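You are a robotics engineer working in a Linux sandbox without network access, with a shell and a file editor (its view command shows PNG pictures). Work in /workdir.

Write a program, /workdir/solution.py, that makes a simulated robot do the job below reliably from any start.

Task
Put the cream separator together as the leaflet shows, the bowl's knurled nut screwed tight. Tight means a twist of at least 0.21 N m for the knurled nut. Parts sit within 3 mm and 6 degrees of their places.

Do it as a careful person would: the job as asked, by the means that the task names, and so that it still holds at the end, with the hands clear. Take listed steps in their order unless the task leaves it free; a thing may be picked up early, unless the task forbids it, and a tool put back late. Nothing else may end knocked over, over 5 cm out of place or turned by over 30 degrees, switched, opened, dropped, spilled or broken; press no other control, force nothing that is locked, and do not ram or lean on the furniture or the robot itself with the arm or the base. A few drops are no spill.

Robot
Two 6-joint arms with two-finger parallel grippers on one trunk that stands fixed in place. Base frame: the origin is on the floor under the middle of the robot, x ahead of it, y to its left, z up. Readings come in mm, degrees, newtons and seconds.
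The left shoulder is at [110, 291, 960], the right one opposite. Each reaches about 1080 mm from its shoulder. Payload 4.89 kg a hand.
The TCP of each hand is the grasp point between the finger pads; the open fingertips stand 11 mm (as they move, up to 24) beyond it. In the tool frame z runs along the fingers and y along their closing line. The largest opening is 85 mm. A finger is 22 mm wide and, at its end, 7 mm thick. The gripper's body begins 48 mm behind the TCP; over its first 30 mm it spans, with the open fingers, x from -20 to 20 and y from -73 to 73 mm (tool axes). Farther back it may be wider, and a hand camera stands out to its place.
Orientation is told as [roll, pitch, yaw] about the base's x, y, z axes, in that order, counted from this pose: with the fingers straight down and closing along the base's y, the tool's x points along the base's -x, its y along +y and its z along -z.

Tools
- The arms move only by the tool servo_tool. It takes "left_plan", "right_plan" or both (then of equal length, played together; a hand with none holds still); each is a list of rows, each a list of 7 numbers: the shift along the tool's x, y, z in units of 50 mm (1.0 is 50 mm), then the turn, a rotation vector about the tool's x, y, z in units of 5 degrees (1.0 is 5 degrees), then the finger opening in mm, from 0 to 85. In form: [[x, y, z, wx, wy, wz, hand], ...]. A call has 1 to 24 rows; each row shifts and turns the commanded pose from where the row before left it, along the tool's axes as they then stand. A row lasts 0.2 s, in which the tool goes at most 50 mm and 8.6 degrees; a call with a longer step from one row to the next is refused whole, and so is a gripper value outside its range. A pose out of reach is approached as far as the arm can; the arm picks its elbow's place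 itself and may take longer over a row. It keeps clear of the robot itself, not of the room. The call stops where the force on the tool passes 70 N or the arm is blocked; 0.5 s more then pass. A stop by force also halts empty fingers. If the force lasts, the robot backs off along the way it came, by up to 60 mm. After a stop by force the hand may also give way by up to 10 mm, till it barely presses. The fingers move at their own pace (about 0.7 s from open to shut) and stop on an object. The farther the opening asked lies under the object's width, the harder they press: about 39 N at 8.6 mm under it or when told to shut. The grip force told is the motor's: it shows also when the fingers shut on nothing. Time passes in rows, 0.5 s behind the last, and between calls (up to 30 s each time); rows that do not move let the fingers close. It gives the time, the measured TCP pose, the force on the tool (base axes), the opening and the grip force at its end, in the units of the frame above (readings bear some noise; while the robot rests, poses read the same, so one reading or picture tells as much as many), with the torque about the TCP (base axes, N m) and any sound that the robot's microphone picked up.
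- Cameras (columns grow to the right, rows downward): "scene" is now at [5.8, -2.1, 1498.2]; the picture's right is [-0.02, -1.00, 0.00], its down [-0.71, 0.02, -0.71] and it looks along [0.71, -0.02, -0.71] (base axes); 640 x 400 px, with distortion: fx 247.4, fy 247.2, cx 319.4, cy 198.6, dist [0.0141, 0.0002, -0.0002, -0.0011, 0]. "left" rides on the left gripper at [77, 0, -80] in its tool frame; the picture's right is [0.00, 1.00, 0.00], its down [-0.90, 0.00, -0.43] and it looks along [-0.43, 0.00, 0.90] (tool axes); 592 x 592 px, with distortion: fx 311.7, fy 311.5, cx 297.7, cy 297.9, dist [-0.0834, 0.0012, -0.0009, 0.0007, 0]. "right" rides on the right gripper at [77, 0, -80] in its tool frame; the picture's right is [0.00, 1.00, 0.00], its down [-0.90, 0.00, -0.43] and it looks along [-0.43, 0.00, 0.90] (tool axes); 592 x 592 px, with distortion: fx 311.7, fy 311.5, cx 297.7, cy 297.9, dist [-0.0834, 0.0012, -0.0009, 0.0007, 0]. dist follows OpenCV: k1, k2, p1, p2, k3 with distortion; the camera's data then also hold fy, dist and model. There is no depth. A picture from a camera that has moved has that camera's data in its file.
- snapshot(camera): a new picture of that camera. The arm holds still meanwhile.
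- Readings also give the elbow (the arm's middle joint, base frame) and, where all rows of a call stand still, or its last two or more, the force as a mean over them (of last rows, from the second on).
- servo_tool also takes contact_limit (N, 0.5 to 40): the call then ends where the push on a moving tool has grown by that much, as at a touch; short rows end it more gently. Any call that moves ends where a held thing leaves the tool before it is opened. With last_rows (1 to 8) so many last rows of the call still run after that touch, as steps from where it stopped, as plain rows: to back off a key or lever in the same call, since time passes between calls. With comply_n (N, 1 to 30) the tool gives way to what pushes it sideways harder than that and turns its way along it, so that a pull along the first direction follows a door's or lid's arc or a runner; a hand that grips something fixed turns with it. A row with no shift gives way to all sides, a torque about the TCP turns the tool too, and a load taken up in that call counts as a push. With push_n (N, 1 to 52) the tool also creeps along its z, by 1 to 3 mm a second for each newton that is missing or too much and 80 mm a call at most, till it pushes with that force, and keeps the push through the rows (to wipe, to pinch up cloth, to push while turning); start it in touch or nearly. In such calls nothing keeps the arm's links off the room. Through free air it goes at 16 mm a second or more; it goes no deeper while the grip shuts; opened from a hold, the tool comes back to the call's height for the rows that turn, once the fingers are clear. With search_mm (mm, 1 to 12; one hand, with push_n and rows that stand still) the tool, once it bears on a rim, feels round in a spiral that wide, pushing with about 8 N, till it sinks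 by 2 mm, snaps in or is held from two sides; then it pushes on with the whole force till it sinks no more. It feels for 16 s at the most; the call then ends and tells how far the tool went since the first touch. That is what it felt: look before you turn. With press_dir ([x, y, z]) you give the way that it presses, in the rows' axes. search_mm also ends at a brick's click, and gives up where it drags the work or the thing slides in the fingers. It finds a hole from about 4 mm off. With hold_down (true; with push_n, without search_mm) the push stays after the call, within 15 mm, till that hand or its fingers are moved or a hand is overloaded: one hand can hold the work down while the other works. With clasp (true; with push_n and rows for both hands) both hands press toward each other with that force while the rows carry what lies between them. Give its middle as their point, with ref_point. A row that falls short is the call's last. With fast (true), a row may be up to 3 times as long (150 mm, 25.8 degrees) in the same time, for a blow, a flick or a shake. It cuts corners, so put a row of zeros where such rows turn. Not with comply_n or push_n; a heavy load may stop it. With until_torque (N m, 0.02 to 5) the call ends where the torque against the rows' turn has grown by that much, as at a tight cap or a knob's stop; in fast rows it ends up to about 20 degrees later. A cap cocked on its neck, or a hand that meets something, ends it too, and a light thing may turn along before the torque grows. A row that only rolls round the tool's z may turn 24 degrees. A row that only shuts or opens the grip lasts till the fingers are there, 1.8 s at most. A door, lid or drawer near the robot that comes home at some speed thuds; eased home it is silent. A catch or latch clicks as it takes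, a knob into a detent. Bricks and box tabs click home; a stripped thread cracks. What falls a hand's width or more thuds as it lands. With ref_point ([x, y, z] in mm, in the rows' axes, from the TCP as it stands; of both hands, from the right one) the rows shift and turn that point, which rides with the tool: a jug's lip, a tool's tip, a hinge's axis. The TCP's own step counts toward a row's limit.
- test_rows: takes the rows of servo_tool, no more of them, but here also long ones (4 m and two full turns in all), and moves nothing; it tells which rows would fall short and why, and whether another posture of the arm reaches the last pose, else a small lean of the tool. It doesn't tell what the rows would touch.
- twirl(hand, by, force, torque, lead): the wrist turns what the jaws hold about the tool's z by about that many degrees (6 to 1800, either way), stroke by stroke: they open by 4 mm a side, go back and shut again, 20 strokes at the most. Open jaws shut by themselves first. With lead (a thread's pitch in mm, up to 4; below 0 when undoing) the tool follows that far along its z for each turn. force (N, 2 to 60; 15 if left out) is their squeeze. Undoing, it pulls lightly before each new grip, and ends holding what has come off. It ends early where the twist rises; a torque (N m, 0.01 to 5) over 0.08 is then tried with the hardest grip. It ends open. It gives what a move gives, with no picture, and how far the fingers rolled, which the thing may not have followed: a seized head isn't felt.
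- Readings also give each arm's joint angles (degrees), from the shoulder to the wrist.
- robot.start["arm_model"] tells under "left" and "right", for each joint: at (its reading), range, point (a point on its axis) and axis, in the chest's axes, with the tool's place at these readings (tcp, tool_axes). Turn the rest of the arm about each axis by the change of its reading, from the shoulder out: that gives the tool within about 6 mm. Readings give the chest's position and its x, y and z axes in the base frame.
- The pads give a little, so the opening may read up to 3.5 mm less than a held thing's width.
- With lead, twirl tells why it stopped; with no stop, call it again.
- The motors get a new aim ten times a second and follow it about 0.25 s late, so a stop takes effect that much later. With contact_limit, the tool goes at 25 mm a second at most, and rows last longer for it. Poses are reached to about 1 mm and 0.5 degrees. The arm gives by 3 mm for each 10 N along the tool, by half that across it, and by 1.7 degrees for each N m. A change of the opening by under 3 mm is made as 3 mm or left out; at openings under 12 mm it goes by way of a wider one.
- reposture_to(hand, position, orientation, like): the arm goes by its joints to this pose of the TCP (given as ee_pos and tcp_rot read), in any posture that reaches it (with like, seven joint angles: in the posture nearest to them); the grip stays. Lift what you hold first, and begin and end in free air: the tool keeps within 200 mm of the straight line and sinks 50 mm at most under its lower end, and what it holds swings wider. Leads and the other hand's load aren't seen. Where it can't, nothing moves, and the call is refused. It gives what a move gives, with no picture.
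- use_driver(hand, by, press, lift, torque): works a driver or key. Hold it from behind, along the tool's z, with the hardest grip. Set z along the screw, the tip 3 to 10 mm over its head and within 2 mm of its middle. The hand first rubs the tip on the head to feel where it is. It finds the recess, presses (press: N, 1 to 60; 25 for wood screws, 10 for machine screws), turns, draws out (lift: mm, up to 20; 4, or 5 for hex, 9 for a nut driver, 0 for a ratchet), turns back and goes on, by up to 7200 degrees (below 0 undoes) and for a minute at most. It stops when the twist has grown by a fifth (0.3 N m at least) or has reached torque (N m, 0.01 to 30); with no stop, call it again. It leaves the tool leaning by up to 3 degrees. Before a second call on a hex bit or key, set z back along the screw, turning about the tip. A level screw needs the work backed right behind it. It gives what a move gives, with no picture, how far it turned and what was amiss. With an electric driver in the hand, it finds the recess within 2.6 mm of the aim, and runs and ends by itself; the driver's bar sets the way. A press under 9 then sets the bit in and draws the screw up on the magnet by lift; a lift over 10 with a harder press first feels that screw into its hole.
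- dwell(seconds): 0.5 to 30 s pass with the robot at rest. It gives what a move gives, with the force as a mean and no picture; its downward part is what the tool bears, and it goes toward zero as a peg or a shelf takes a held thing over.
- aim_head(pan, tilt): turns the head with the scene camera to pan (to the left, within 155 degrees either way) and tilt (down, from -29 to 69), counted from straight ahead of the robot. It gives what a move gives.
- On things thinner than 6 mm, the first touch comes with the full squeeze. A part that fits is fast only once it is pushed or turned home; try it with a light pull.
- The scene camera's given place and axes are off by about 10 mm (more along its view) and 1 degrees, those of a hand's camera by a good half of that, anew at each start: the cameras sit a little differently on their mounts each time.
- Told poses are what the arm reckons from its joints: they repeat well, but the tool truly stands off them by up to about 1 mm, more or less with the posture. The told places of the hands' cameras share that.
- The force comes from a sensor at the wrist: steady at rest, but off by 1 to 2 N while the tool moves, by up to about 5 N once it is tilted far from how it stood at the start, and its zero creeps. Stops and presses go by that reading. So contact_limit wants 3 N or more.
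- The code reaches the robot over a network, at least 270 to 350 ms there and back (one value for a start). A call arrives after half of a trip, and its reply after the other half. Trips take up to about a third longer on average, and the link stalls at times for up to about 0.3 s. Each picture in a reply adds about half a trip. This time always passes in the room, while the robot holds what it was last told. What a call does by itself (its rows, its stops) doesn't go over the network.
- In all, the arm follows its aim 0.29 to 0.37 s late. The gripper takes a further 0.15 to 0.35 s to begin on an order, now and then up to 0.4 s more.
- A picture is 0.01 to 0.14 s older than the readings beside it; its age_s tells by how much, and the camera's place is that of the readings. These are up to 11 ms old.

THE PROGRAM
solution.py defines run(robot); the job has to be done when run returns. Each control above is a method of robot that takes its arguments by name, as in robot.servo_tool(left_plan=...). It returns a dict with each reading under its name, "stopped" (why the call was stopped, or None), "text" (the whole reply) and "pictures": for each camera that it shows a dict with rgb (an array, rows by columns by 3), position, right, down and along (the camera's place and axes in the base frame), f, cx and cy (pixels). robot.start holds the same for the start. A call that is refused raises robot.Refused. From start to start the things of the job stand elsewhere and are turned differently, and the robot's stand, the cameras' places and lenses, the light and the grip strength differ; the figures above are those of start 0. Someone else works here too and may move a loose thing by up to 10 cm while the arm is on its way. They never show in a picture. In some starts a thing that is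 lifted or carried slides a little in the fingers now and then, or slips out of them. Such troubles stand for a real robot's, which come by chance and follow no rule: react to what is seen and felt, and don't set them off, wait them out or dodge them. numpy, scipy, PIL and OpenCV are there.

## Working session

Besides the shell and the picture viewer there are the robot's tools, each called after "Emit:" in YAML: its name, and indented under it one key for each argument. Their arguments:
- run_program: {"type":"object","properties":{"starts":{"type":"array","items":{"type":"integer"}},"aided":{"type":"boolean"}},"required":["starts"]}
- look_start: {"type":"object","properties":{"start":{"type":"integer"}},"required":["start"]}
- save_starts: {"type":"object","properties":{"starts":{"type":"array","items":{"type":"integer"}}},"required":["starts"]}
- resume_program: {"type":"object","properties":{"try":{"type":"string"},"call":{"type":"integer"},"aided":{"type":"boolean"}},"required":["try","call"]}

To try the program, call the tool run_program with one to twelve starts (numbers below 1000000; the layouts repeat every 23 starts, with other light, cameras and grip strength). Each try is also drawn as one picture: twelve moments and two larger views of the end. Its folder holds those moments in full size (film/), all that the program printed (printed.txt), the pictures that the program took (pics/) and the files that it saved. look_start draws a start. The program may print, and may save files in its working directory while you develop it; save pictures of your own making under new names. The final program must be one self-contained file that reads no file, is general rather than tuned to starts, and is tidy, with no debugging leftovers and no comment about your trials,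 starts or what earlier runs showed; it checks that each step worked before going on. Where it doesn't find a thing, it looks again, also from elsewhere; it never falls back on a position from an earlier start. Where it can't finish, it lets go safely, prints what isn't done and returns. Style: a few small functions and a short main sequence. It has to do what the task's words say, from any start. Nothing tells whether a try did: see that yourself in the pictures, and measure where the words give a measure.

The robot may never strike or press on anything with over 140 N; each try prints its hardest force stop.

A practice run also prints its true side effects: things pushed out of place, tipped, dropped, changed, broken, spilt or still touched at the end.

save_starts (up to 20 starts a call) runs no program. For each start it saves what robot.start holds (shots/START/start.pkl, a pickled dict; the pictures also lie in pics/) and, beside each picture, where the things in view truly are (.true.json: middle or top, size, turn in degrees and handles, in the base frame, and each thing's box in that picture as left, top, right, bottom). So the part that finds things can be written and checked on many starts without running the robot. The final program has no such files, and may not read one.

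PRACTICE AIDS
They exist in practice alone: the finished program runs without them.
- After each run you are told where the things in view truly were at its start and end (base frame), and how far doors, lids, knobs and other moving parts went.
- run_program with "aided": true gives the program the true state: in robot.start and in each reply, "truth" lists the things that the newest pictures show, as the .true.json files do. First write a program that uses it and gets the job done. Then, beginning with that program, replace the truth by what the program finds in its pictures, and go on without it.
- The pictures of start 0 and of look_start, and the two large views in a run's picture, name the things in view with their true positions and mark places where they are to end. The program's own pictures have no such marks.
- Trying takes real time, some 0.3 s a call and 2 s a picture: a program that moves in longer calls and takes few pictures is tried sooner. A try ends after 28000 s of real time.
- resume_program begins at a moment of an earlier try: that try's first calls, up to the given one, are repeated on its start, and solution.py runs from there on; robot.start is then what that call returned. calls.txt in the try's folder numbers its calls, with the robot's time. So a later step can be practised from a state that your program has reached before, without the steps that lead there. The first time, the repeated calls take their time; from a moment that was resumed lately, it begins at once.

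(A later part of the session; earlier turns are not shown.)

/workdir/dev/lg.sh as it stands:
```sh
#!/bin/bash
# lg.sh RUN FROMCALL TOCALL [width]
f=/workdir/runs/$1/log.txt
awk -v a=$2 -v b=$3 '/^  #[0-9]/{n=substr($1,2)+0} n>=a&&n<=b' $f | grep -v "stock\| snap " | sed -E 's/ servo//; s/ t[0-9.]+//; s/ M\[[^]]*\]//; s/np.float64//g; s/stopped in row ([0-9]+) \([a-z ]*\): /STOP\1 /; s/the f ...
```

```bash
cd /workdir; cat dev/show.py; python3 dev/show.py 027_start1 202 207 252 268; ls runs/027_start1 | head -20; ls runs/027_start1/v02*.pkl | head -40
```

```text
import sys,pickle,cv2,numpy as np,glob
from PIL import Image
# show.py run n1 n2 [run2 n ...] [crop=x0,y0,x1,y1] [sc=]
crop=(0,0,592,592);sc=1;ims=[]
for a in sys.argv[1:]:
    if 'start' in a: run='/workdir/runs/'+a;continue
    if a.startswith('crop='): crop=tuple(map(int,a[5:].split(',')));continue
    if a.startswith('sc='): sc=float(a[3:]);continue
    im=cv2.imdecode(pickle.load(open(f'{run}/v{int(a):04d}.pkl','rb'))[2],1)[::-1,::-1]
    im=im[crop[1]:crop[3],crop[0]:crop[2]];im=cv2.resize(im,None,fx=sc,fy=sc,interpolation=cv2.INTER_CUBIC if sc>1 else cv2.INTER_AREA)
    im=np.ascontiguousarray((255*(im/255)**.7).astype(np.uint8));cv2.putText(im,run.split('start')[1]+':'+a,(4,14),0,.5,(255,255,0),1);ims.append(im)
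x=y=h=w=0;S=np.zeros((4000,1500,3),np.uint8)
for im in ims:
    if x+im.shape[1]>1500: x=0;y+=h;h=0
    S[y:y+im.shape[0],x:x+im.shape[1]]=im;x+=im.shape[1];h=max(h,im.shape[0]);w=max(w,x)
Image.fromarray(S[:y+h,:w]).save('/workdir/pics/m.png')
calls.txt
film
film.png
log.txt
pics
printed.txt
solution.py
state_0035.pkl
state_0056.pkl
state_0084.pkl
state_0125.pkl
state_0144.pkl
state_0165.pkl
state_0183.pkl
state_0207.pkl
state_0268.pkl
state_0291.pkl
state_0327.pkl
state_0345.pkl
state_0361.pkl
runs/027_start1/v0202.pkl
runs/027_start1/v0204.pkl
runs/027_start1/v0207.pkl
runs/027_start1/v0212.pkl
runs/027_start1/v0217.pkl
runs/027_start1/v0220.pkl
runs/027_start1/v0226.pkl
runs/027_start1/v0232.pkl
runs/027_start1/v0241.pkl
runs/027_start1/v0243.pkl
runs/027_start1/v0245.pkl
runs/027_start1/v0248.pkl
runs/027_start1/v0252.pkl
runs/027_start1/v0264.pkl
runs/027_start1/v0268.pkl
runs/027_start1/v0273.pkl
runs/027_start1/v0278.pkl
runs/027_start1/v0287.pkl
runs/027_start1/v0289.pkl
runs/027_start1/v0291.pkl
runs/027_start1/v0299.pkl
```

```bash
cd /workdir; python3 dev/show.py 027_start1 202 207 252 268 sc=1.2
```

```text
(no output)
```

View /workdir/pics/m.png

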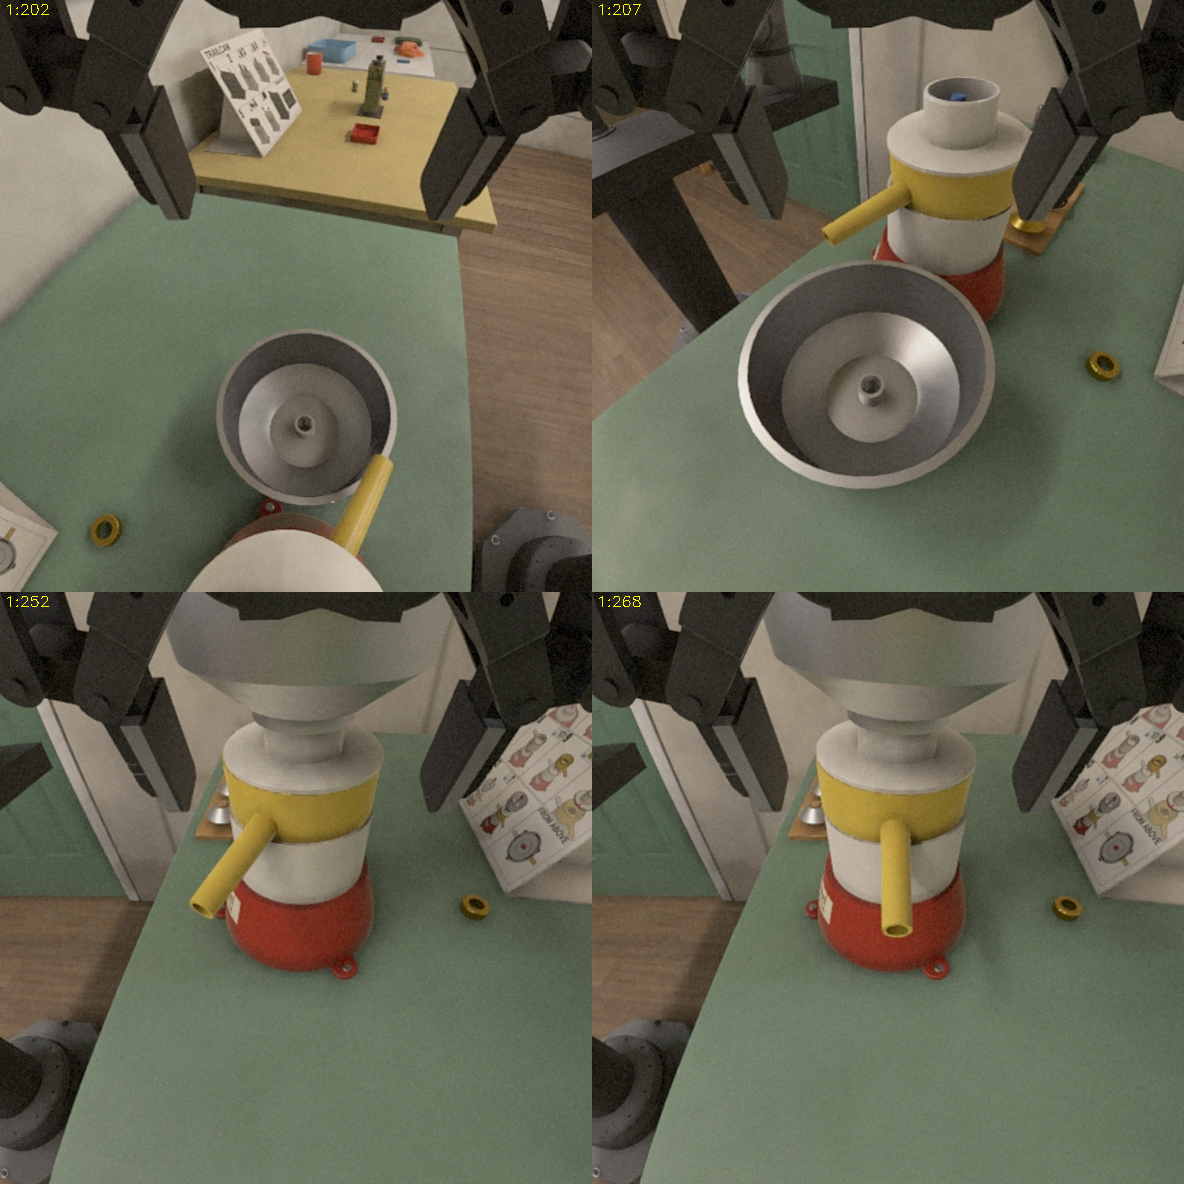

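```bash
cd /workdir; for r in runs/02[1-6]_start*; do n=$(grep -c Mishap $r/printed.txt); d=$(grep -c DROP $r/log.txt 2>/dev/null); echo "$r drops=$d $(grep Mishap $r/printed.txt | sed 's/Mishap: the //' | sort | uniq -c | tr -s ' ' | tr '\n' ';' | cut -c1-230)"; done
```

```text
runs/021_start1 drops=0 
runs/021_start10 drops=0 
runs/021_start12 drops=0 
runs/021_start15 drops=0  6 Mishap: there is no way to take the float; 1 float does not sit right; 1 nut does not come tight;
runs/021_start18 drops=0  6 hand did not get through; 1 tap peg did not come up;
runs/021_start19 drops=0  6 bowl base is not to be found; 1 hand did not get through;
runs/021_start2 drops=0  1 cream spout does not sit right; 2 hand did not get through;
runs/021_start3 drops=0  1 cream spout does not sit right; 1 cream spout is not seen in the hand;
runs/021_start5 drops=0  1 cream spout is not in the hand;
runs/021_start6 drops=0  7 cone disc is not to be found; 1 hand did not get through;
runs/021_start7 drops=0  1 hand did not get through; 1 nut does not come tight;
runs/021_start8 drops=0 
runs/022_start0 drops=5  9 Mishap: there is no way to take the necked top disc; 3 Mishap: there is no way to take the rubber seal; 1 fingers met something on the way to the cone disc; 6 fingers met something on the way to the rubber seal; 5 hand lost its
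runs/022_start10 drops=6  9 Mishap: there is no way to take the tap peg; 6 hand lost its load or did not get through;
runs/022_start11 drops=6  8 Mishap: there is no way to take the knurled nut; 6 cone disc did not come up; 25 hand lost its load or did not get through; 1 knurled nut does not sit right;
runs/022_start13 drops=5  1 Mishap: there is no way to take the tap peg; 5 hand lost its load or did not get through; 1 tap peg did not come up; 1 tap peg does not go in; 4 tap peg does not sit right;
runs/022_start14 drops=4  4 hand lost its load or did not get through; 5 tap peg does not sit right;
runs/022_start15 drops=1  7 bowl base is not to be found; 1 hand lost its load or did not get through;
runs/022_start17 drops=7  7 cone disc did not come up; 1 cone disc is not in the hand; 7 hand lost its load or did not get through;
runs/022_start20 drops=3  3 hand lost its load or did not get through;
runs/022_start21 drops=1  1 hand lost its load or did not get through; 9 skim milk spout does not sit right;
runs/022_start22 drops=5  1 fingers met something on the way to the tap peg; 5 hand lost its load or did not get through; 1 tap peg is not seen in the hand;
runs/022_start4 drops=4  5 fingers met something on the way to the rubber seal; 4 hand lost its load or did not get through; 8 knurled nut is not to be found; 1 rubber seal did not come up; 2 rubber seal is not in the hand;
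runs/022_start9 drops=2  9 Mishap: there is no way to take the tap peg; 2 hand lost its load or did not get through; 1 skim milk spout did not come up;
runs/023_start11 drops=0 
runs/023_start17 drops=0 
runs/023_start4 drops=0 
runs/024_start11 drops=0 
runs/024_start4 drops=0 
runs/025_start23 drops=0 
runs/025_start24 drops=0 
runs/025_start25 drops=0  1 hand lost its load or did not get through;
runs/025_start26 drops=0  9 Mishap: there is no way to take the knurled nut; 1 knurled nut does not sit right;
runs/025_start27 drops=0  1 milk tank did not come up;
runs/025_start28 drops=0 
runs/025_start29 drops=0  2 fingers met something on the way to the float; 2 tap peg is not seen in the hand;
runs/025_start30 drops=0  1 hand lost its load or did not get through;
runs/025_start31 drops=0 
runs/025_start32 drops=0  10 fingers met something on the way to the pipe of the skim milk spout;
runs/025_start33 drops=0 
runs/025_start34 drops=0 
runs/026_start35 drops= 
runs/026_start36 drops= 
runs/026_start37 drops=  1 hand lost its load or did not get through;
runs/026_start38 drops= 
runs/026_start39 drops= 
runs/026_start40 drops= 
runs/026_start41 drops= 
runs/026_start42 drops= 
runs/026_start43 drops=  1 fingers met something on the way to the tap peg;
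runs/026_start44 drops=  2 fingers met something on the way to the tap peg; 1 hand lost its load or did not get through;
```

```bash
cd /workdir; cat runs/02[1-7]_start*/log.txt 2>/dev/null | grep "^sits" | python3 -c "
import sys,re,collections,numpy as np
D=collections.defaultdict(list)
for l in sys.stdin:
    m=re.match(r'sits (.*?) \[(.*?)\] \[(.*?)\] (\S+) (\S+) (\S+)',l)
    if not m: continue
    p=np.array(m[2].split(),float);r=np.array(m[3].split(),float)
    D[m[1]].append((float(m[4]),float(m[5]),float(m[6]),np.hypot(*p[:2]),p[2],np.hypot(*r[:2])))
np.set_printoptions(precision=2,suppress=True,linewidth=200)
for k,v in D.items():
    v=np.array(v);print(k,len(v),'match',np.sort(v[:,0])[:12],'med',np.median(v[:,0]),'tilt p50,p95',np.percentile(v[:,5],[50,95]),'z',np.percentile(v[:,4],[5,50,95]))
"
```

```text
bowl base 30 match [0.   0.   0.   0.   0.   0.   0.   0.   0.   0.   0.76 0.76] med 0.79 tilt p50,p95 [0.12 0.2 ] z [0.18 0.81 1.33]
rubber seal 28 match [0.   0.   0.   0.   0.   0.   0.   0.   0.   0.   0.53 0.55] med 0.65 tilt p50,p95 [2.02 2.5 ] z [-0.22  1.23  2.23]
cone disc 142 match [0. 0. 0. 0. 0. 0. 0. 0. 0. 0. 0. 0.] med 0.8 tilt p50,p95 [0.31 0.92] z [0.1  1.03 2.13]
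necked top disc 27 match [0.   0.   0.   0.   0.   0.   0.   0.   0.   0.68 0.69 0.69] med 0.75 tilt p50,p95 [0.17 0.51] z [-1.45  0.01  0.74]
bowl hood 28 match [0.   0.   0.   0.   0.   0.   0.   0.   0.   0.66 0.71 0.72] med 0.74 tilt p50,p95 [0.19 0.39] z [-2.55 -0.04  0.36]
knurled nut 36 match [0.   0.   0.   0.   0.   0.   0.   0.   0.   0.01 0.01 0.02] med 0.28500000000000003 tilt p50,p95 [0.72 1.33] z [-5.24  0.04  1.25]
skim milk spout 60 match [-0.4  -0.3  -0.3  -0.1   0.04  0.05  0.05  0.05  0.05  0.05  0.05  0.06] med 0.08499999999999999 tilt p50,p95 [0.18 0.59] z [-3.6   0.23  1.09]
cream spout 31 match [-4.8  -4.1  -2.1  -2.1  -0.2   0.7   0.77  0.77  0.78  0.79  0.8   0.82] med 0.84 tilt p50,p95 [0.16 0.32] z [-0.03  0.36  0.63]
float chamber 29 match [0.   0.   0.   0.   0.   0.   0.   0.   0.   0.84 0.89 0.9 ] med 0.91 tilt p50,p95 [0.07 0.2 ] z [-0.22  0.04  0.27]
float 28 match [0.   0.   0.   0.   0.   0.   0.   0.   0.   0.49 0.5  0.56] med 0.62 tilt p50,p95 [0.93 1.66] z [-1.92 -1.02  0.47]
milk tank 30 match [0.   0.   0.   0.   0.   0.   0.   0.   0.33 0.37 0.37 0.4 ] med 0.865 tilt p50,p95 [0.12 1.63] z [-0.11  0.15  3.06]
tap peg 52 match [-1.   -0.8  -0.2  -0.1   0.05  0.07  0.08  0.09  0.09  0.1   0.1   0.11] med 0.20500000000000002 tilt p50,p95 [0.49 1.69] z [-1.23  0.15  8.57]
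```

```bash
cd /workdir; for s in 3 5 13 19; do echo "== $s"; grep -n "put \|sits\|MISHAP\|DROP\|FOUND\|TRUE\|hold \|locate\|plan \|nudge\|strays\|  pipe\|stock.*spout" runs/027_start$s/log.txt | sed -E 's/np.float64//g' | awk '/DROP (skim|cream)/{f=1} f' | cut -c1-190 | head -42; done
```

```text
== 3
105:DROP skim milk spout 0.75 [789.97 -87.73 934.48]
107:MISHAP the hand lost its load or did not get through
117:  stock skim milk spout [ 941.35 -370.03  777.  ] 0.38
118:  strays [([917.0, -307.0, 799.0], 803), ([627.0, -182.0, 758.0], 179), ([618.0, 5.0, 757.0], 30), ([620.0, 98.0, 759.0], 27)]
126:  strays [([968.0, -360.0, 759.0], 199)]
127:  locate [(180, (0.72)), (153, (0.43)), (62, (0.39)), (84, (0.38)), (101, (0.37)), (100, (0.36)), (103, (0.32)), (79, (0.31))]
128:located skim milk spout [ 939.79 -359.77  774.3 ] 180 [ 939.78 -360.03  811.3 ] 0.72 0.88 0.41
129:  pipe skim milk spout 141.7 by -163.2 0.23
145:  stock skim milk spout [ 943.81 -356.18  777.  ] 0.41
146:  stock skim milk spout [ 942.88 -364.44  777.  ] 0.33
147:  strays [([943.0, -374.0, 800.0], 2050), ([615.0, -304.0, 757.0], 101), ([634.0, -54.0, 823.0], 188), ([1328.0, -0.0, 760.0], 326), ([630.0, 62.0, 811.0], 176), ([1082.0, 71.0, 895.0], 
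156:  strays []
166:  strays [([610.0, 5.0, 746.0], 28)]
174:  strays []
183:  strays [([977.0, -419.0, 761.0], 287)]
191:  strays [([693.0, -533.0, 807.0], 65), ([946.0, -371.0, 797.0], 1780)]
192:  locate [(180, (0.67)), (1, (0.47)), (166, (0.31)), (171, (0.31)), (11, (0.25)), (163, (0.25)), (43, (0.24)), (17, (0.22))]
193:located skim milk spout [ 936.06 -358.08  777.  ] 180 [ 936.25 -357.94  814.  ] 0.67 0.98 1.0
194:  pipe skim milk spout 144.7 by -159.4 0.89
195:FOUND skim milk spout [([936.1, -358.1, 777.0], 180)] cpu 63
196:TRUE [([958.0, -391.0, 777.0], 180, 124.0)]
198:nudge skim milk spout right 4.042611245273928 [ -0. -25.  -0.] [ 869.31 -465.34  768.43] [ 892.71 -332.63  768.43]
211:  strays [([970.0, -354.0, 796.0], 1722)]
212:  locate [(173, (0.36)), (7, (0.3)), (8, (0.27)), (165, (0.26)), (175, (0.25)), (6, (0.21)), (166, (0.21)), (125, (0.18))]
213:located skim milk spout [ 977.86 -336.26  776.29] 173 [ 981.39 -339.22  813.  ] 0.36 0.97 1.0
214:  pipe skim milk spout -132.3 by -31.6 0.72
215:FOUND skim milk spout [([977.9, -336.3, 776.3], 173)] cpu 24
216:TRUE [([967.0, -373.0, 777.0], 180, 80.0)]
218:nudge skim milk spout right -84.78686793811906 [45. -0.  0.] [ 966.38 -249.21  763.94] [ 916.66 -335.33  763.94]
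232:  strays [([984.0, -396.0, 798.0], 1612)]
240:  strays [([692.0, -518.0, 807.0], 39), ([981.0, -397.0, 802.0], 1617)]
241:  locate [(13, (0.5)), (163, (0.41)), (169, (0.37)), (15, (0.35)), (172, (0.33)), (158, (0.32)), (4, (0.29)), (30, (0.28))]
242:located skim milk spout [ 980.3  -389.57  792.61] 13 [ 981.16 -381.09  756.61] 0.5 0.97 1.0
243:  pipe skim milk spout -29.0 by -70.0 0.46
244:FOUND skim milk spout [([980.3, -389.6, 792.6], 13)] cpu 28
245:TRUE [([979.0, -425.0, 772.0], 166, 88.0)]
247:plan skim milk spout right 13 -99.4507853840288 [-0.87 -1.7   0.  ] -> 90.11646029035012 [ -0. -15.   0.] [800.06 -50.39 817.2 ] 0 cost 12 4.5
258:hold skim milk spout [ 3.16 -1.07 -0.9 ] [ 0.24 -1.92  4.33] 0.46 1.0 0.46
263:put skim milk spout [799.76 -51.01 836.06] over seat 18.8 short -4 [-0.3  0.3 -0.8]
266:hold skim milk spout [-1.37  0.45 -0.02] [-0.37  1.12 -0.55] 0.45 1.0 0.46
272:put skim milk spout [800.04 -48.96 834.33] over seat 15.5 short -4 [-0.9  0.2  1.2]
275:hold skim milk spout [-0.34 -3.08  1.72] [-2.66  0.94  2.96] 0.53 1.0 0.43
== 5
149:DROP cream spout 0.87 [ 751.66 -102.33  936.97]
151:MISHAP the hand lost its load or did not get through
161:  stock cream spout [ 736.1  -290.33  765.  ] 0.39
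162:  strays [([765.0, -292.0, 782.0], 1290)]
170:  strays [([761.0, -293.0, 779.0], 990)]
171:  locate [(169, (0.42)), (166, (0.38)), (163, (0.37)), (174, (0.37)), (166, (0.35)), (155, (0.35)), (4, (0.34)), (152, (0.34))]
172:located cream spout [ 739.39 -300.92  760.07] 169 [ 740.03 -305.75  784.6 ] 0.42 0.73 1.0
188:  stock cream spout [ 733.65 -302.65  765.  ] 0.34
189:  stock cream spout [ 738.35 -291.51  765.  ] 0.34
190:  strays [([754.0, -293.0, 784.0], 1201)]
199:  strays [([759.0, -293.0, 779.0], 992)]
200:  locate [(169, (0.43)), (168, (0.43)), (166, (0.37)), (171, (0.37)), (3, (0.36)), (166, (0.36)), (8, (0.34)), (15, (0.32))]
201:located cream spout [ 738.23 -300.24  759.25] 169 [ 737.47 -304.81  783.82] 0.43 0.76 1.0
202:FOUND cream spout [] cpu 46
203:TRUE [([778.0, -290.0, 765.0], 180, 14.0)]
205:MISHAP the cream spout is not to be found
216:  stock cream spout [ 743.71 -293.06  765.  ] 0.36
217:  strays [([762.0, -291.0, 782.0], 1200)]
225:  strays [([760.0, -294.0, 779.0], 999)]
226:  locate [(180, (0.52)), (169, (0.42)), (169, (0.38)), (166, (0.37)), (166, (0.36)), (9, (0.35)), (165, (0.34)), (9, (0.33))]
227:located cream spout [ 739.27 -298.86  758.22] 180 [ 739.09 -298.94  783.22] 0.52 0.69 1.0
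243:  stock cream spout [ 738.14 -292.26  765.  ] 0.38
244:  stock cream spout [ 733.54 -302.86  765.  ] 0.33
245:  strays [([755.0, -293.0, 784.0], 1232)]
254:  strays [([759.0, -294.0, 779.0], 993)]
255:  locate [(174, (0.36)), (165, (0.36)), (165, (0.35)), (172, (0.35)), (3, (0.34)), (164, (0.33)), (164, (0.33)), (152, (0.31))]
256:located cream spout [ 738.52 -299.9   762.96] 174 [ 740.11 -302.1   787.81] 0.36 0.68 1.0
257:FOUND cream spout [] cpu 43
258:TRUE [([778.0, -290.0, 765.0], 180, 14.0)]
260:MISHAP the cream spout is not to be found
271:  stock cream spout [ 742.97 -292.52  765.  ] 0.36
272:  stock cream spout [ 737.52 -289.85  765.  ] 0.33
273:  strays [([761.0, -290.0, 782.0], 1179)]
281:  strays [([759.0, -293.0, 779.0], 989)]
282:  locate [(173, (0.38)), (173, (0.36)), (11, (0.36)), (3, (0.36)), (166, (0.35)), (165, (0.35)), (163, (0.34)), (14, (0.34))]
283:located cream spout [ 740.07 -296.47  755.12] 173 [ 740.93 -293.62  779.95] 0.38 0.72 1.0
299:  stock cream spout [ 734.81 -294.    765.  ] 0.49
300:  pipe cream spout 0.0 by 7.3 0.4
301:  stock cream spout [ 737.75 -305.47  765.  ] 0.43
302:  stock cream spout [ 730.23 -306.06  765.  ] 0.39
303:  stock cream spout [ 736.38 -289.7   765.  ] 0.38
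304:  strays []
== 13
137:DROP cream spout 0.51 [865.47 -70.86 935.87]
139:MISHAP the hand lost its load or did not get through
150:  strays [([922.0, -167.0, 790.0], 1231), ([863.0, -96.0, 888.0], 47)]
158:  strays [([909.0, -153.0, 799.0], 903)]
159:  locate [(89, (0.46)), (91, (0.27)), (74, (0.18)), (76, (0.16)), (85, (0.16)), (77, (0.15)), (103, (0.14)), (91, (0.14))]
160:located cream spout [ 903.7  -165.1   802.52] 89 [ 880.47 -155.9   801.93] 0.46 0.8 1.0
161:  pipe cream spout 68.4 by -23.4 0.92
162:FOUND cream spout [([903.7, -165.1, 802.5], 89)] cpu 29
163:TRUE [([917.0, -132.0, 787.0], 90, 68.0)]
165:nudge cream spout right 16.81043156725368 [0. 0. 0.] [ 805.43 -104.02  766.03] [ 866.45 -209.71  766.03]
178:  strays [([947.0, -176.0, 791.0], 885)]
179:  locate [(86, (0.3)), (98, (0.21)), (106, (0.19)), (89, (0.19)), (89, (0.18)), (105, (0.18)), (103, (0.17)), (120, (0.16))]
180:located cream spout [ 947.89 -190.97  798.39] 86 [ 923.36 -195.44  796.58] 0.3 0.75 1.0
196:  strays [([942.0, -182.0, 804.0], 1218), ([877.0, -113.0, 890.0], 81)]
205:  strays [([946.0, -174.0, 792.0], 900)]
206:  locate [(86, (0.26)), (91, (0.22)), (102, (0.18)), (82, (0.16)), (88, (0.15)), (109, (0.15)), (106, (0.15)), (70, (0.13))]
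207:located cream spout [ 947.55 -190.31  798.01] 86 [ 923.03 -194.93  796.44] 0.26 0.82 0.99
215:  strays [([957.0, -183.0, 791.0], 1263)]
223:  strays [([945.0, -174.0, 793.0], 904)]
224:  locate [(85, (0.31)), (90, (0.2)), (102, (0.19)), (107, (0.17)), (82, (0.15)), (101, (0.14)), (88, (0.14)), (108, (0.13))]
225:located cream spout [ 948.4  -189.16  800.85] 85 [ 923.86 -193.38  798.64] 0.31 0.62 1.0
226:FOUND cream spout [] cpu 77
227:TRUE [([938.0, -154.0, 787.0], 90, 99.0)]
229:MISHAP the cream spout is not to be found
240:  strays [([950.0, -178.0, 789.0], 1002)]
241:  locate [(90, (0.41)), (86, (0.23)), (103, (0.23)), (106, (0.22)), (90, (0.19)), (102, (0.18)), (83, (0.16)), (105, (0.14))]
242:located cream spout [ 944.78 -189.22  802.29] 90 [ 969.5  -185.48  802.33] 0.41 0.67 0.98
243:  pipe cream spout -81.4 by -123.0 0.53
244:FOUND cream spout [([944.8, -189.2, 802.3], 90)] cpu 22
245:TRUE [([938.0, -154.0, 787.0], 90, 99.0)]
247:plan cream spout right 90 -160.5401894417204 [28.56 41.72  0.  ] -> -29.722441401717347 [  0. -45.   0.] [750.77  48.63 873.1 ] 0 cost 51 4.8
252:MISHAP the fingers met something on the way to the cream spout
262:  strays [([946.0, -174.0, 792.0], 890)]
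263:  locate [(90, (0.4)), (86, (0.23)), (106, (0.2)), (102, (0.18)), (99, (0.17)), (107, (0.16)), (82, (0.14)), (89, (0.14))]
264:located cream spout [ 945.42 -189.37  802.3 ] 90 [ 970.16 -185.72  802.12] 0.4 0.7 1.0
265:  pipe cream spout -81.6 by -114.5 0.63
266:FOUND cream spout [([945.4, -189.4, 802.3], 90)] cpu 24
267:TRUE [([938.0, -154.0, 787.0], 90, 99.0)]
269:plan cream spout right 90 -142.9350558490932 [54.96 43.22  0.  ] -> -14.722441401717347 [  0. -30.   0.] [750.77  48.63 873.1 ] 0 cost 68 4.8
283:hold cream spout [ -5.43   3.25 -12.02] [ 3.43  5.12 -3.74] 0.34 0.17 0.67
288:put cream spout [751.25  49.98 881.36] over seat 8.6 short -4 [ 0.2 -0.6  0.8]
291:hold cream spout [-0.74 -1.16 -0.4 ] [-0.26  0.59  0.02] 0.34 0.33 0.67
== 19
174:DROP cream spout 0.79 [771.07 -34.83 936.39]
176:MISHAP the hand lost its load or did not get through
186:  strays [([1046.0, -40.0, 802.0], 698)]
195:  strays [([1052.0, -43.0, 792.0], 778)]
196:  locate [(87, (0.4)), (97, (0.36)), (89, (0.25)), (94, (0.24)), (78, (0.23)), (104, (0.22)), (103, (0.22)), (89, (0.21))]
197:located cream spout [1041.63  -40.47  801.59] 87 [1035.94  -64.77  800.17] 0.4 0.73 0.76
198:  pipe cream spout 166.9 by -158.9 0.28
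214:  strays [([1045.0, -44.0, 803.0], 1027)]
222:  strays [([1062.0, -41.0, 795.0], 1029)]
223:  locate [(92, (0.37)), (88, (0.36)), (88, (0.34)), (100, (0.28)), (105, (0.27)), (104, (0.25)), (103, (0.22)), (114, (0.2))]
224:located cream spout [1040.19  -39.8   803.78] 92 [1033.    -63.72  804.84] 0.37 0.8 0.84
225:  pipe cream spout 163.1 by -164.6 0.69
226:FOUND cream spout [([1040.2, -39.8, 803.8], 92)] cpu 43
227:TRUE [([1078.0, -50.0, 787.0], 90, -13.0)]
229:nudge cream spout right 21.200316890241083 [  0. -25.   0.] [1006.41 -135.71  769.29] [987.9  -30.72 769.29]
242:  strays [([1081.0, -22.0, 796.0], 1497)]
243:  locate [(92, (0.42)), (80, (0.31)), (101, (0.29)), (122, (0.28)), (120, (0.26)), (76, (0.25)), (136, (0.24)), (92, (0.23))]
244:located cream spout [1061.48  -18.57  802.27] 92 [1047.88  -39.52  803.14] 0.42 0.69 0.78
245:  pipe cream spout 147.1 by -154.1 0.8
246:FOUND cream spout [([1061.5, -18.6, 802.3], 92)] cpu 14
247:TRUE [([1091.0, -42.0, 787.0], 90, -33.0)]
249:MISHAP there is no way to take the cream spout
260:  strays [([1080.0, -23.0, 797.0], 1481)]
261:  locate [(92, (0.47)), (93, (0.34)), (101, (0.28)), (118, (0.27)), (114, (0.27)), (78, (0.25)), (77, (0.24)), (142, (0.23))]
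262:located cream spout [1061.33  -18.45  802.36] 92 [1047.8   -39.44  803.38] 0.47 0.75 0.77
263:  pipe cream spout 147.1 by -159.6 0.76
264:FOUND cream spout [([1061.3, -18.4, 802.4], 92)] cpu 15
265:TRUE [([1091.0, -42.0, 787.0], 90, -33.0)]
267:MISHAP there is no way to take the cream spout
278:  strays [([1080.0, -22.0, 797.0], 1476)]
279:  locate [(92, (0.48)), (111, (0.32)), (99, (0.28)), (77, (0.26)), (118, (0.26)), (91, (0.24)), (116, (0.24)), (123, (0.24))]
280:located cream spout [1060.91  -18.74  803.17] 92 [1047.4   -39.74  804.22] 0.48 0.74 0.77
281:  pipe cream spout 147.5 by -151.3 0.8
282:FOUND cream spout [([1060.9, -18.7, 803.2], 92)] cpu 16
283:TRUE [([1091.0, -42.0, 787.0], 90, -33.0)]
285:MISHAP there is no way to take the cream spout
296:  strays [([1080.0, -22.0, 797.0], 1499)]
297:  locate [(93, (0.47)), (90, (0.32)), (100, (0.29)), (110, (0.29)), (76, (0.26)), (119, (0.26)), (75, (0.24)), (123, (0.22))]
298:located cream spout [1061.21  -18.52  802.82] 93 [1047.77  -39.57  803.92] 0.47 0.75 0.77
299:  pipe cream spout 147.6 by -153.6 0.77
300:FOUND cream spout [([1061.2, -18.5, 802.8], 93)] cpu 13
301:TRUE [([1091.0, -42.0, 787.0], 90, -33.0)]
```

```bash
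cd /workdir; dev/lg.sh 027_start5 88 112 120 | head -30; ls runs/027_start5/v0[01]*.pkl | sed 's/.*v0//; s/.pkl//' | tr '\n' ' '; echo; ls runs/027_start13/v0[01]*.pkl | sed 's/.*v0//; s/.pkl//' | tr '\n' ' '; echo; grep -n "snap\|strays" runs/027_start5/log.txt | awk -F: '$1>150 && $1<172' | cut -c1-60;  grep -n "snap\|strays" runs/027_start13/log.txt | awk -F: '$1>138 && $1<180' | cut -c1-60; grep -n "snap\|strays" runs/027_start3/log.txt | awk -F: '$1>176 && $1<195' | cut -c1-60; grep -n "snap\|strays" runs/027_start19/log.txt | awk -F: '$1>176 && $1<225' | cut -c1-60; cat dev/off.py
```

```text
  #88 r [874.5,-254.0,799.0] [-0.1,0.2,14.1] F[-0.3,-0.9,0.4] w16.8 g0.1 {cl: 8}  
  #89 r [874.5,-254.1,798.9] [0.4,0.0,14.1] F[-0.1,-0.6,0.1] w4.8 g33.0   
  #90 r [874.3,-254.1,828.9] [0.5,0.1,14.1] F[0.4,-0.1,-1.6] w4.8 g33.6   
hold cream spout [0.19 1.26 0.06] [ 0.51 -0.51  0.01] 0.61 0.85 0.5
  #92 r [820.6,-141.5,969.3] [0.6,0.4,-83.1] F[0.0,-0.8,-0.4] w4.8 g33.1   
  #93 r [808.6,-118.0,970.5] [0.1,0.2,-105.0] F[0.9,-1.1,-0.6] w28.8 g0.0   
DROP cream spout 0.87 [ 751.66 -102.33  936.97]
  #94 r [808.6,-117.9,970.4] [0.0,0.2,-104.9] F[0.3,-1.2,-0.9] w0.0 g29.2   
MISHAP the hand lost its load or did not get through
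  #95 l [500.4,474.5,1101.4] [0.4,0.1,-0.1] F[0.3,0.1,0.2] w85.2 g0.0   
  #96 r [808.5,-117.7,1030.1] [0.0,0.2,-104.9] F[-0.1,0.2,-0.4] w0.0 g28.7 {cl: 15}  
  #97 r [808.5,-117.6,1030.1] [0.0,0.2,-104.9] F[0.0,-0.2,0.0] w85.2 g0.1   
  #98 r [746.6,-82.7,1014.0] [0.2,-14.8,-75.4] F[-0.4,-0.4,-0.1] w85.2 g0.0   
  #100 r [733.4,-110.6,1011.0] [-0.1,-15.2,24.5] F[-0.2,-0.7,-0.3] w85.2 g0.0   
  #102 r [762.3,-119.3,1011.1] [0.3,-15.0,124.8] F[-0.6,-0.3,0.1] w85.2 g0.1   
  strays [([765.0,-292.0,782.0],1290)]
  #104 r [765.0,-237.0,965.6] [0.1,-14.8,-41.7] F[0.2,0.0,-0.3] w85.2 g0.1   
  #105 r [765.6,-271.1,950.4] [-0.1,-14.8,-89.6] F[0.2,-0.3,0.4] w85.2 g0.0   
  #107 r [745.0,-295.9,930.5] [-0.2,-15.0,10.4] F[0.5,-0.5,0.7] w85.2 g0.2   
  #109 r [772.4,-311.7,929.3] [-0.1,-15.1,110.1] F[-0.5,-0.3,0.0] w85.2 g0.0   
  strays [([761.0,-293.0,779.0],990)]
  locate [(169,(0.42)),(166,(0.38)),(163,(0.37)),(174,(0.37)),(166,(0.35)),(155,(0.35)),(4,(0.34)),(152,(0.34))]
located cream spout [ 739.39 -300.92  760.07] 169 [ 740.03 -305.75  784.6 ] 0.42 0.73 1.0
  #111 r [499.6,-479.5,1060.2] [0.0,0.1,0.0] F[0.7,-0.8,0.1] w85.2 g0.1   
  #112 l [659.1,454.5,1060.3] [-0.1,0.1,-0.1] F[0.3,0.4,0.1] w85.2 g0.1   
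003 005 007 009 011 013 015 017 021 023 025 027 029 031 033 040 045 048 056 061 064 075 079 084 091 099 101 103 106 108 110 113 115 117 120 122 124 129 131 133 139 141 143 146 148 150 153 155 157 160 162 164 169 171 173 179 181 183 186 188 190 193 195 197 
003 005 007 009 011 013 015 017 021 023 025 027 029 031 033 038 043 046 057 060 065 070 079 081 083 086 088 090 098 100 102 105 107 109 112 114 116 121 123 125 128 130 132 135 137 139 145 147 149 158 160 162 175 180 188 
156:  #99 snap right
158:  #101 snap right
160:  #103 snap right
162:  strays [([765.0, -292.0, 782.0], 1290)]
165:  #106 snap right
167:  #108 snap right
169:  #110 snap right
170:  strays [([761.0, -293.0, 779.0], 990)]
145:  #79 snap right
147:  #81 snap right
149:  #83 snap right
150:  strays [([922.0, -167.0, 790.0], 1231), ([863.0, -96.0
153:  #86 snap right
155:  #88 snap right
157:  #90 snap right
158:  strays [([909.0, -153.0, 799.0], 903)]
173:  #98 snap right
175:  #100 snap right
177:  #102 snap right
178:  strays [([947.0, -176.0, 791.0], 885)]
178:  #124 snap right
180:  #126 snap right
182:  #128 snap right
183:  strays [([977.0, -419.0, 761.0], 287)]
186:  #131 snap right
188:  #133 snap right
190:  #135 snap right
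191:  strays [([693.0, -533.0, 807.0], 65), ([946.0, -371.0,
181:  #112 snap right
183:  #114 snap right
185:  #116 snap right
186:  strays [([1046.0, -40.0, 802.0], 698)]
189:  #119 snap right
192:  #122 snap right
194:  #124 snap right
195:  strays [([1052.0, -43.0, 792.0], 778)]
201:  #127 snap left
203:  #129 snap left
205:  #131 snap left
208:  #134 snap right
210:  #136 snap right
212:  #138 snap right
214:  strays [([1045.0, -44.0, 803.0], 1027)]
217:  #142 snap right
219:  #144 snap right
221:  #146 snap right
222:  strays [([1062.0, -41.0, 795.0], 1029)]
import sys,glob,json,re,time,pickle,os
import numpy as np
from PIL import Image
np.set_printoptions(precision=2,suppress=True,linewidth=200)
for f in sorted(glob.glob('/workdir/src/*.py')): exec(compile(open(f).read(),f,'exec'))
class FakeRobot:
    start={s+k:v for s in('left','right') for k,v in{'_tcp_rot':[0,0,0],'_ee_pos':[500,0,1000],'_force':[0,0,0],'_moment':[0,0,0],'_grip_width':85}.items()}
NOM=Pose(CAMERA_IN_TOOL,np.array([[0,1,0],[-.9026,0,-.4305],[-.4305,0,.9026]]).T)
def loadpic(f):
    p=json.load(open(f[:-4]+'.json'));p['rgb']=np.array(Image.open(f).convert('RGB'));return p
def mkview(f,arm,width=85):
    p=loadpic(f);arm.pose=Pose(np.array(p['position']),np.array([p[k] for k in('right','down','along')]).T)@NOM.inverse();arm.width=width
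    v=View(p,arm);v.file=f;v.rgb=p['rgb'];return v
def files(run,side): return sorted([f for f in glob.glob(f'/workdir/runs/{run}/pics/*_{side}.png') if '/000_' not in f],key=lambda f:int(f.split('/')[-1].split('_')[0]))
def truth(s):
    T={}
    for t in json.load(open(f'/workdir/shots/{s%23}/pics/000_scene.true.json'))['things']:
        c=np.array(t['centre']);a=t['yaw']
        if 'spout' in t['name']: c=c-40*towards(a+(180 if 'skim' in t['name'] else 0))
        T.setdefault(t['name'],[]).append(c)
    return T
def overlay(v,items,sc=2,pad=14):
    im=cv2.resize(v.rgb,None,fx=sc,fy=sc,interpolation=cv2.INTER_CUBIC);im=(255*(im/255)**.7).astype(np.uint8);U=[]
    for sh,pose in items:
        P=sh.points[visible(v,sh,pose,sh.points)];uv=v.project(pose.apply(P));U.append(v.project(pose.apply(sh.points)))
        for u in uv: cv2.circle(im,tuple(int(x) for x in((u+.5)*sc-.5).round()),1,(0,255,255),-1)
    U=np.vstack(U);a=np.clip(U.min(0)-pad,0,560).astype(int)*sc;b=np.clip(U.max(0)+pad,30,592).astype(int)*sc
    return im[a[1]:b[1],a[0]:b[0]][::-1,::-1]
def sheet(ims,out='/workdir/pics/m.png',W=1600):
    x=y=h=0;S=np.zeros((5000,W,3),np.uint8);w=0
    for im in ims:
        im=im[:,:W]
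        if x+im.shape[1]>W: x=0;y+=h;h=0
        S[y:y+im.shape[0],x:x+im.shape[1]]=im;x+=im.shape[1];h=max(h,im.shape[0]);w=max(w,x)
    Image.fromarray(S[:y+h,:w]).save(out)
def views007(st,side):
    offs=np.array([[float(x) for x in m.split()] for m in re.findall(r'\[([^\]]*)\]',open(f'/workdir/runs/007_start{st}/printed.txt').read().strip().split('\n')[2])])
    arm=Arm(FakeRobot,side);V=[mkview(f,arm) for f in files(f'007_start{st}',side)[:7]]
    for v,o in zip(V,offs[:7] if side=='left' else offs[8:]): d=v.tool.R@(CAMERA_IN_TOOL-o);v.told=v.told.shifted(d);v.tool=v.tool.shifted(d)
    return arm,V
def pview(f,arm):
    side,meta,png,last=pickle.load(open(f,'rb'));meta=dict(meta);meta['rgb']=cv2.imdecode(png,1);arm.read(last)
    v=View(meta,arm);v.rgb=meta['rgb'];v.file=f;return v
def pstate(path):
    class U(pickle.Unpickler):
        def persistent_load(s,i):
            if i[0]=='robot': return FakeRobot
            if i[0]=='class': return globals()[i[1]]
            return next(v for v in globals().values() if isinstance(v,Shape) and v.name==i[1])
    return U(open(path,'rb')).load()
def pviews(run,arms,lo=0,hi=9999):
    out=[]
    for f in sorted(glob.glob(f'/workdir/runs/{run}/v*.pkl')):
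        if lo<=int(f[-8:-4])<=hi:
            side=pickle.load(open(f,'rb'))[0];out.append(pview(f,arms[side=='right']))
    return out
def log(*a): print(*a)
def fsurvey(run):
    """arms, bench of a final-build run, from its own pictures (cached)."""
    import io,contextlib
    G=globals();cache=f'/tmp/fs_{run}.pkl'
    if not os.path.exists(cache):
        F=iter(sorted(files(run,'left')+files(run,'right'),key=lambda f:int(f.split('/')[-1].split('_')[0])));arms=[Arm(FakeRobot,s) for s in('left','right')]
        keep=G['view_from'],G['park'],Arm.roam
        G['view_from']=lambda arm,pose: mkview(next(F),arm);G['park']=lambda *a:None;Arm.roam=lambda *a:None
        with contextlib.redirect_stdout(io.StringIO()): bench=survey(arms)
        G['view_from'],G['park'],Arm.roam=keep
        class P(pickle.Pickler):
            def persistent_id(s,o):
                if o is FakeRobot: return ('robot',)
                if isinstance(o,Shape): return ('shape',o.name)
        with open(cache,'wb') as f: P(f).dump((arms,bench))
    return pstate(cache)
def fview(run,n,arms,width=85):
    f=glob.glob(f'/workdir/runs/{run}/pics/{n:03d}_*.png')[0];return mkview(f,arms['right' in f],width)
def pegset():
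    for k,(h,L) in pickle.load(open('/tmp/pegset.pkl','rb')).items():
        V=[]
        for pic,p,R,w,side,mount,green in L:
            a=Arm(FakeRobot,side);a.pose=Pose(p,R);a.width=w;a.mount=mount;a.green=green;v=View(pic,a);v.rgb=pic['rgb'];V.append(v)
        yield k,h,V
```

```bash
cd /workdir; python3 dev/show.py 027_start5 106 108 110 027_start13 86 88 90 027_start3 131 133 135 crop=60,60,532,532 sc=1.0
```

```text
(no output)
```

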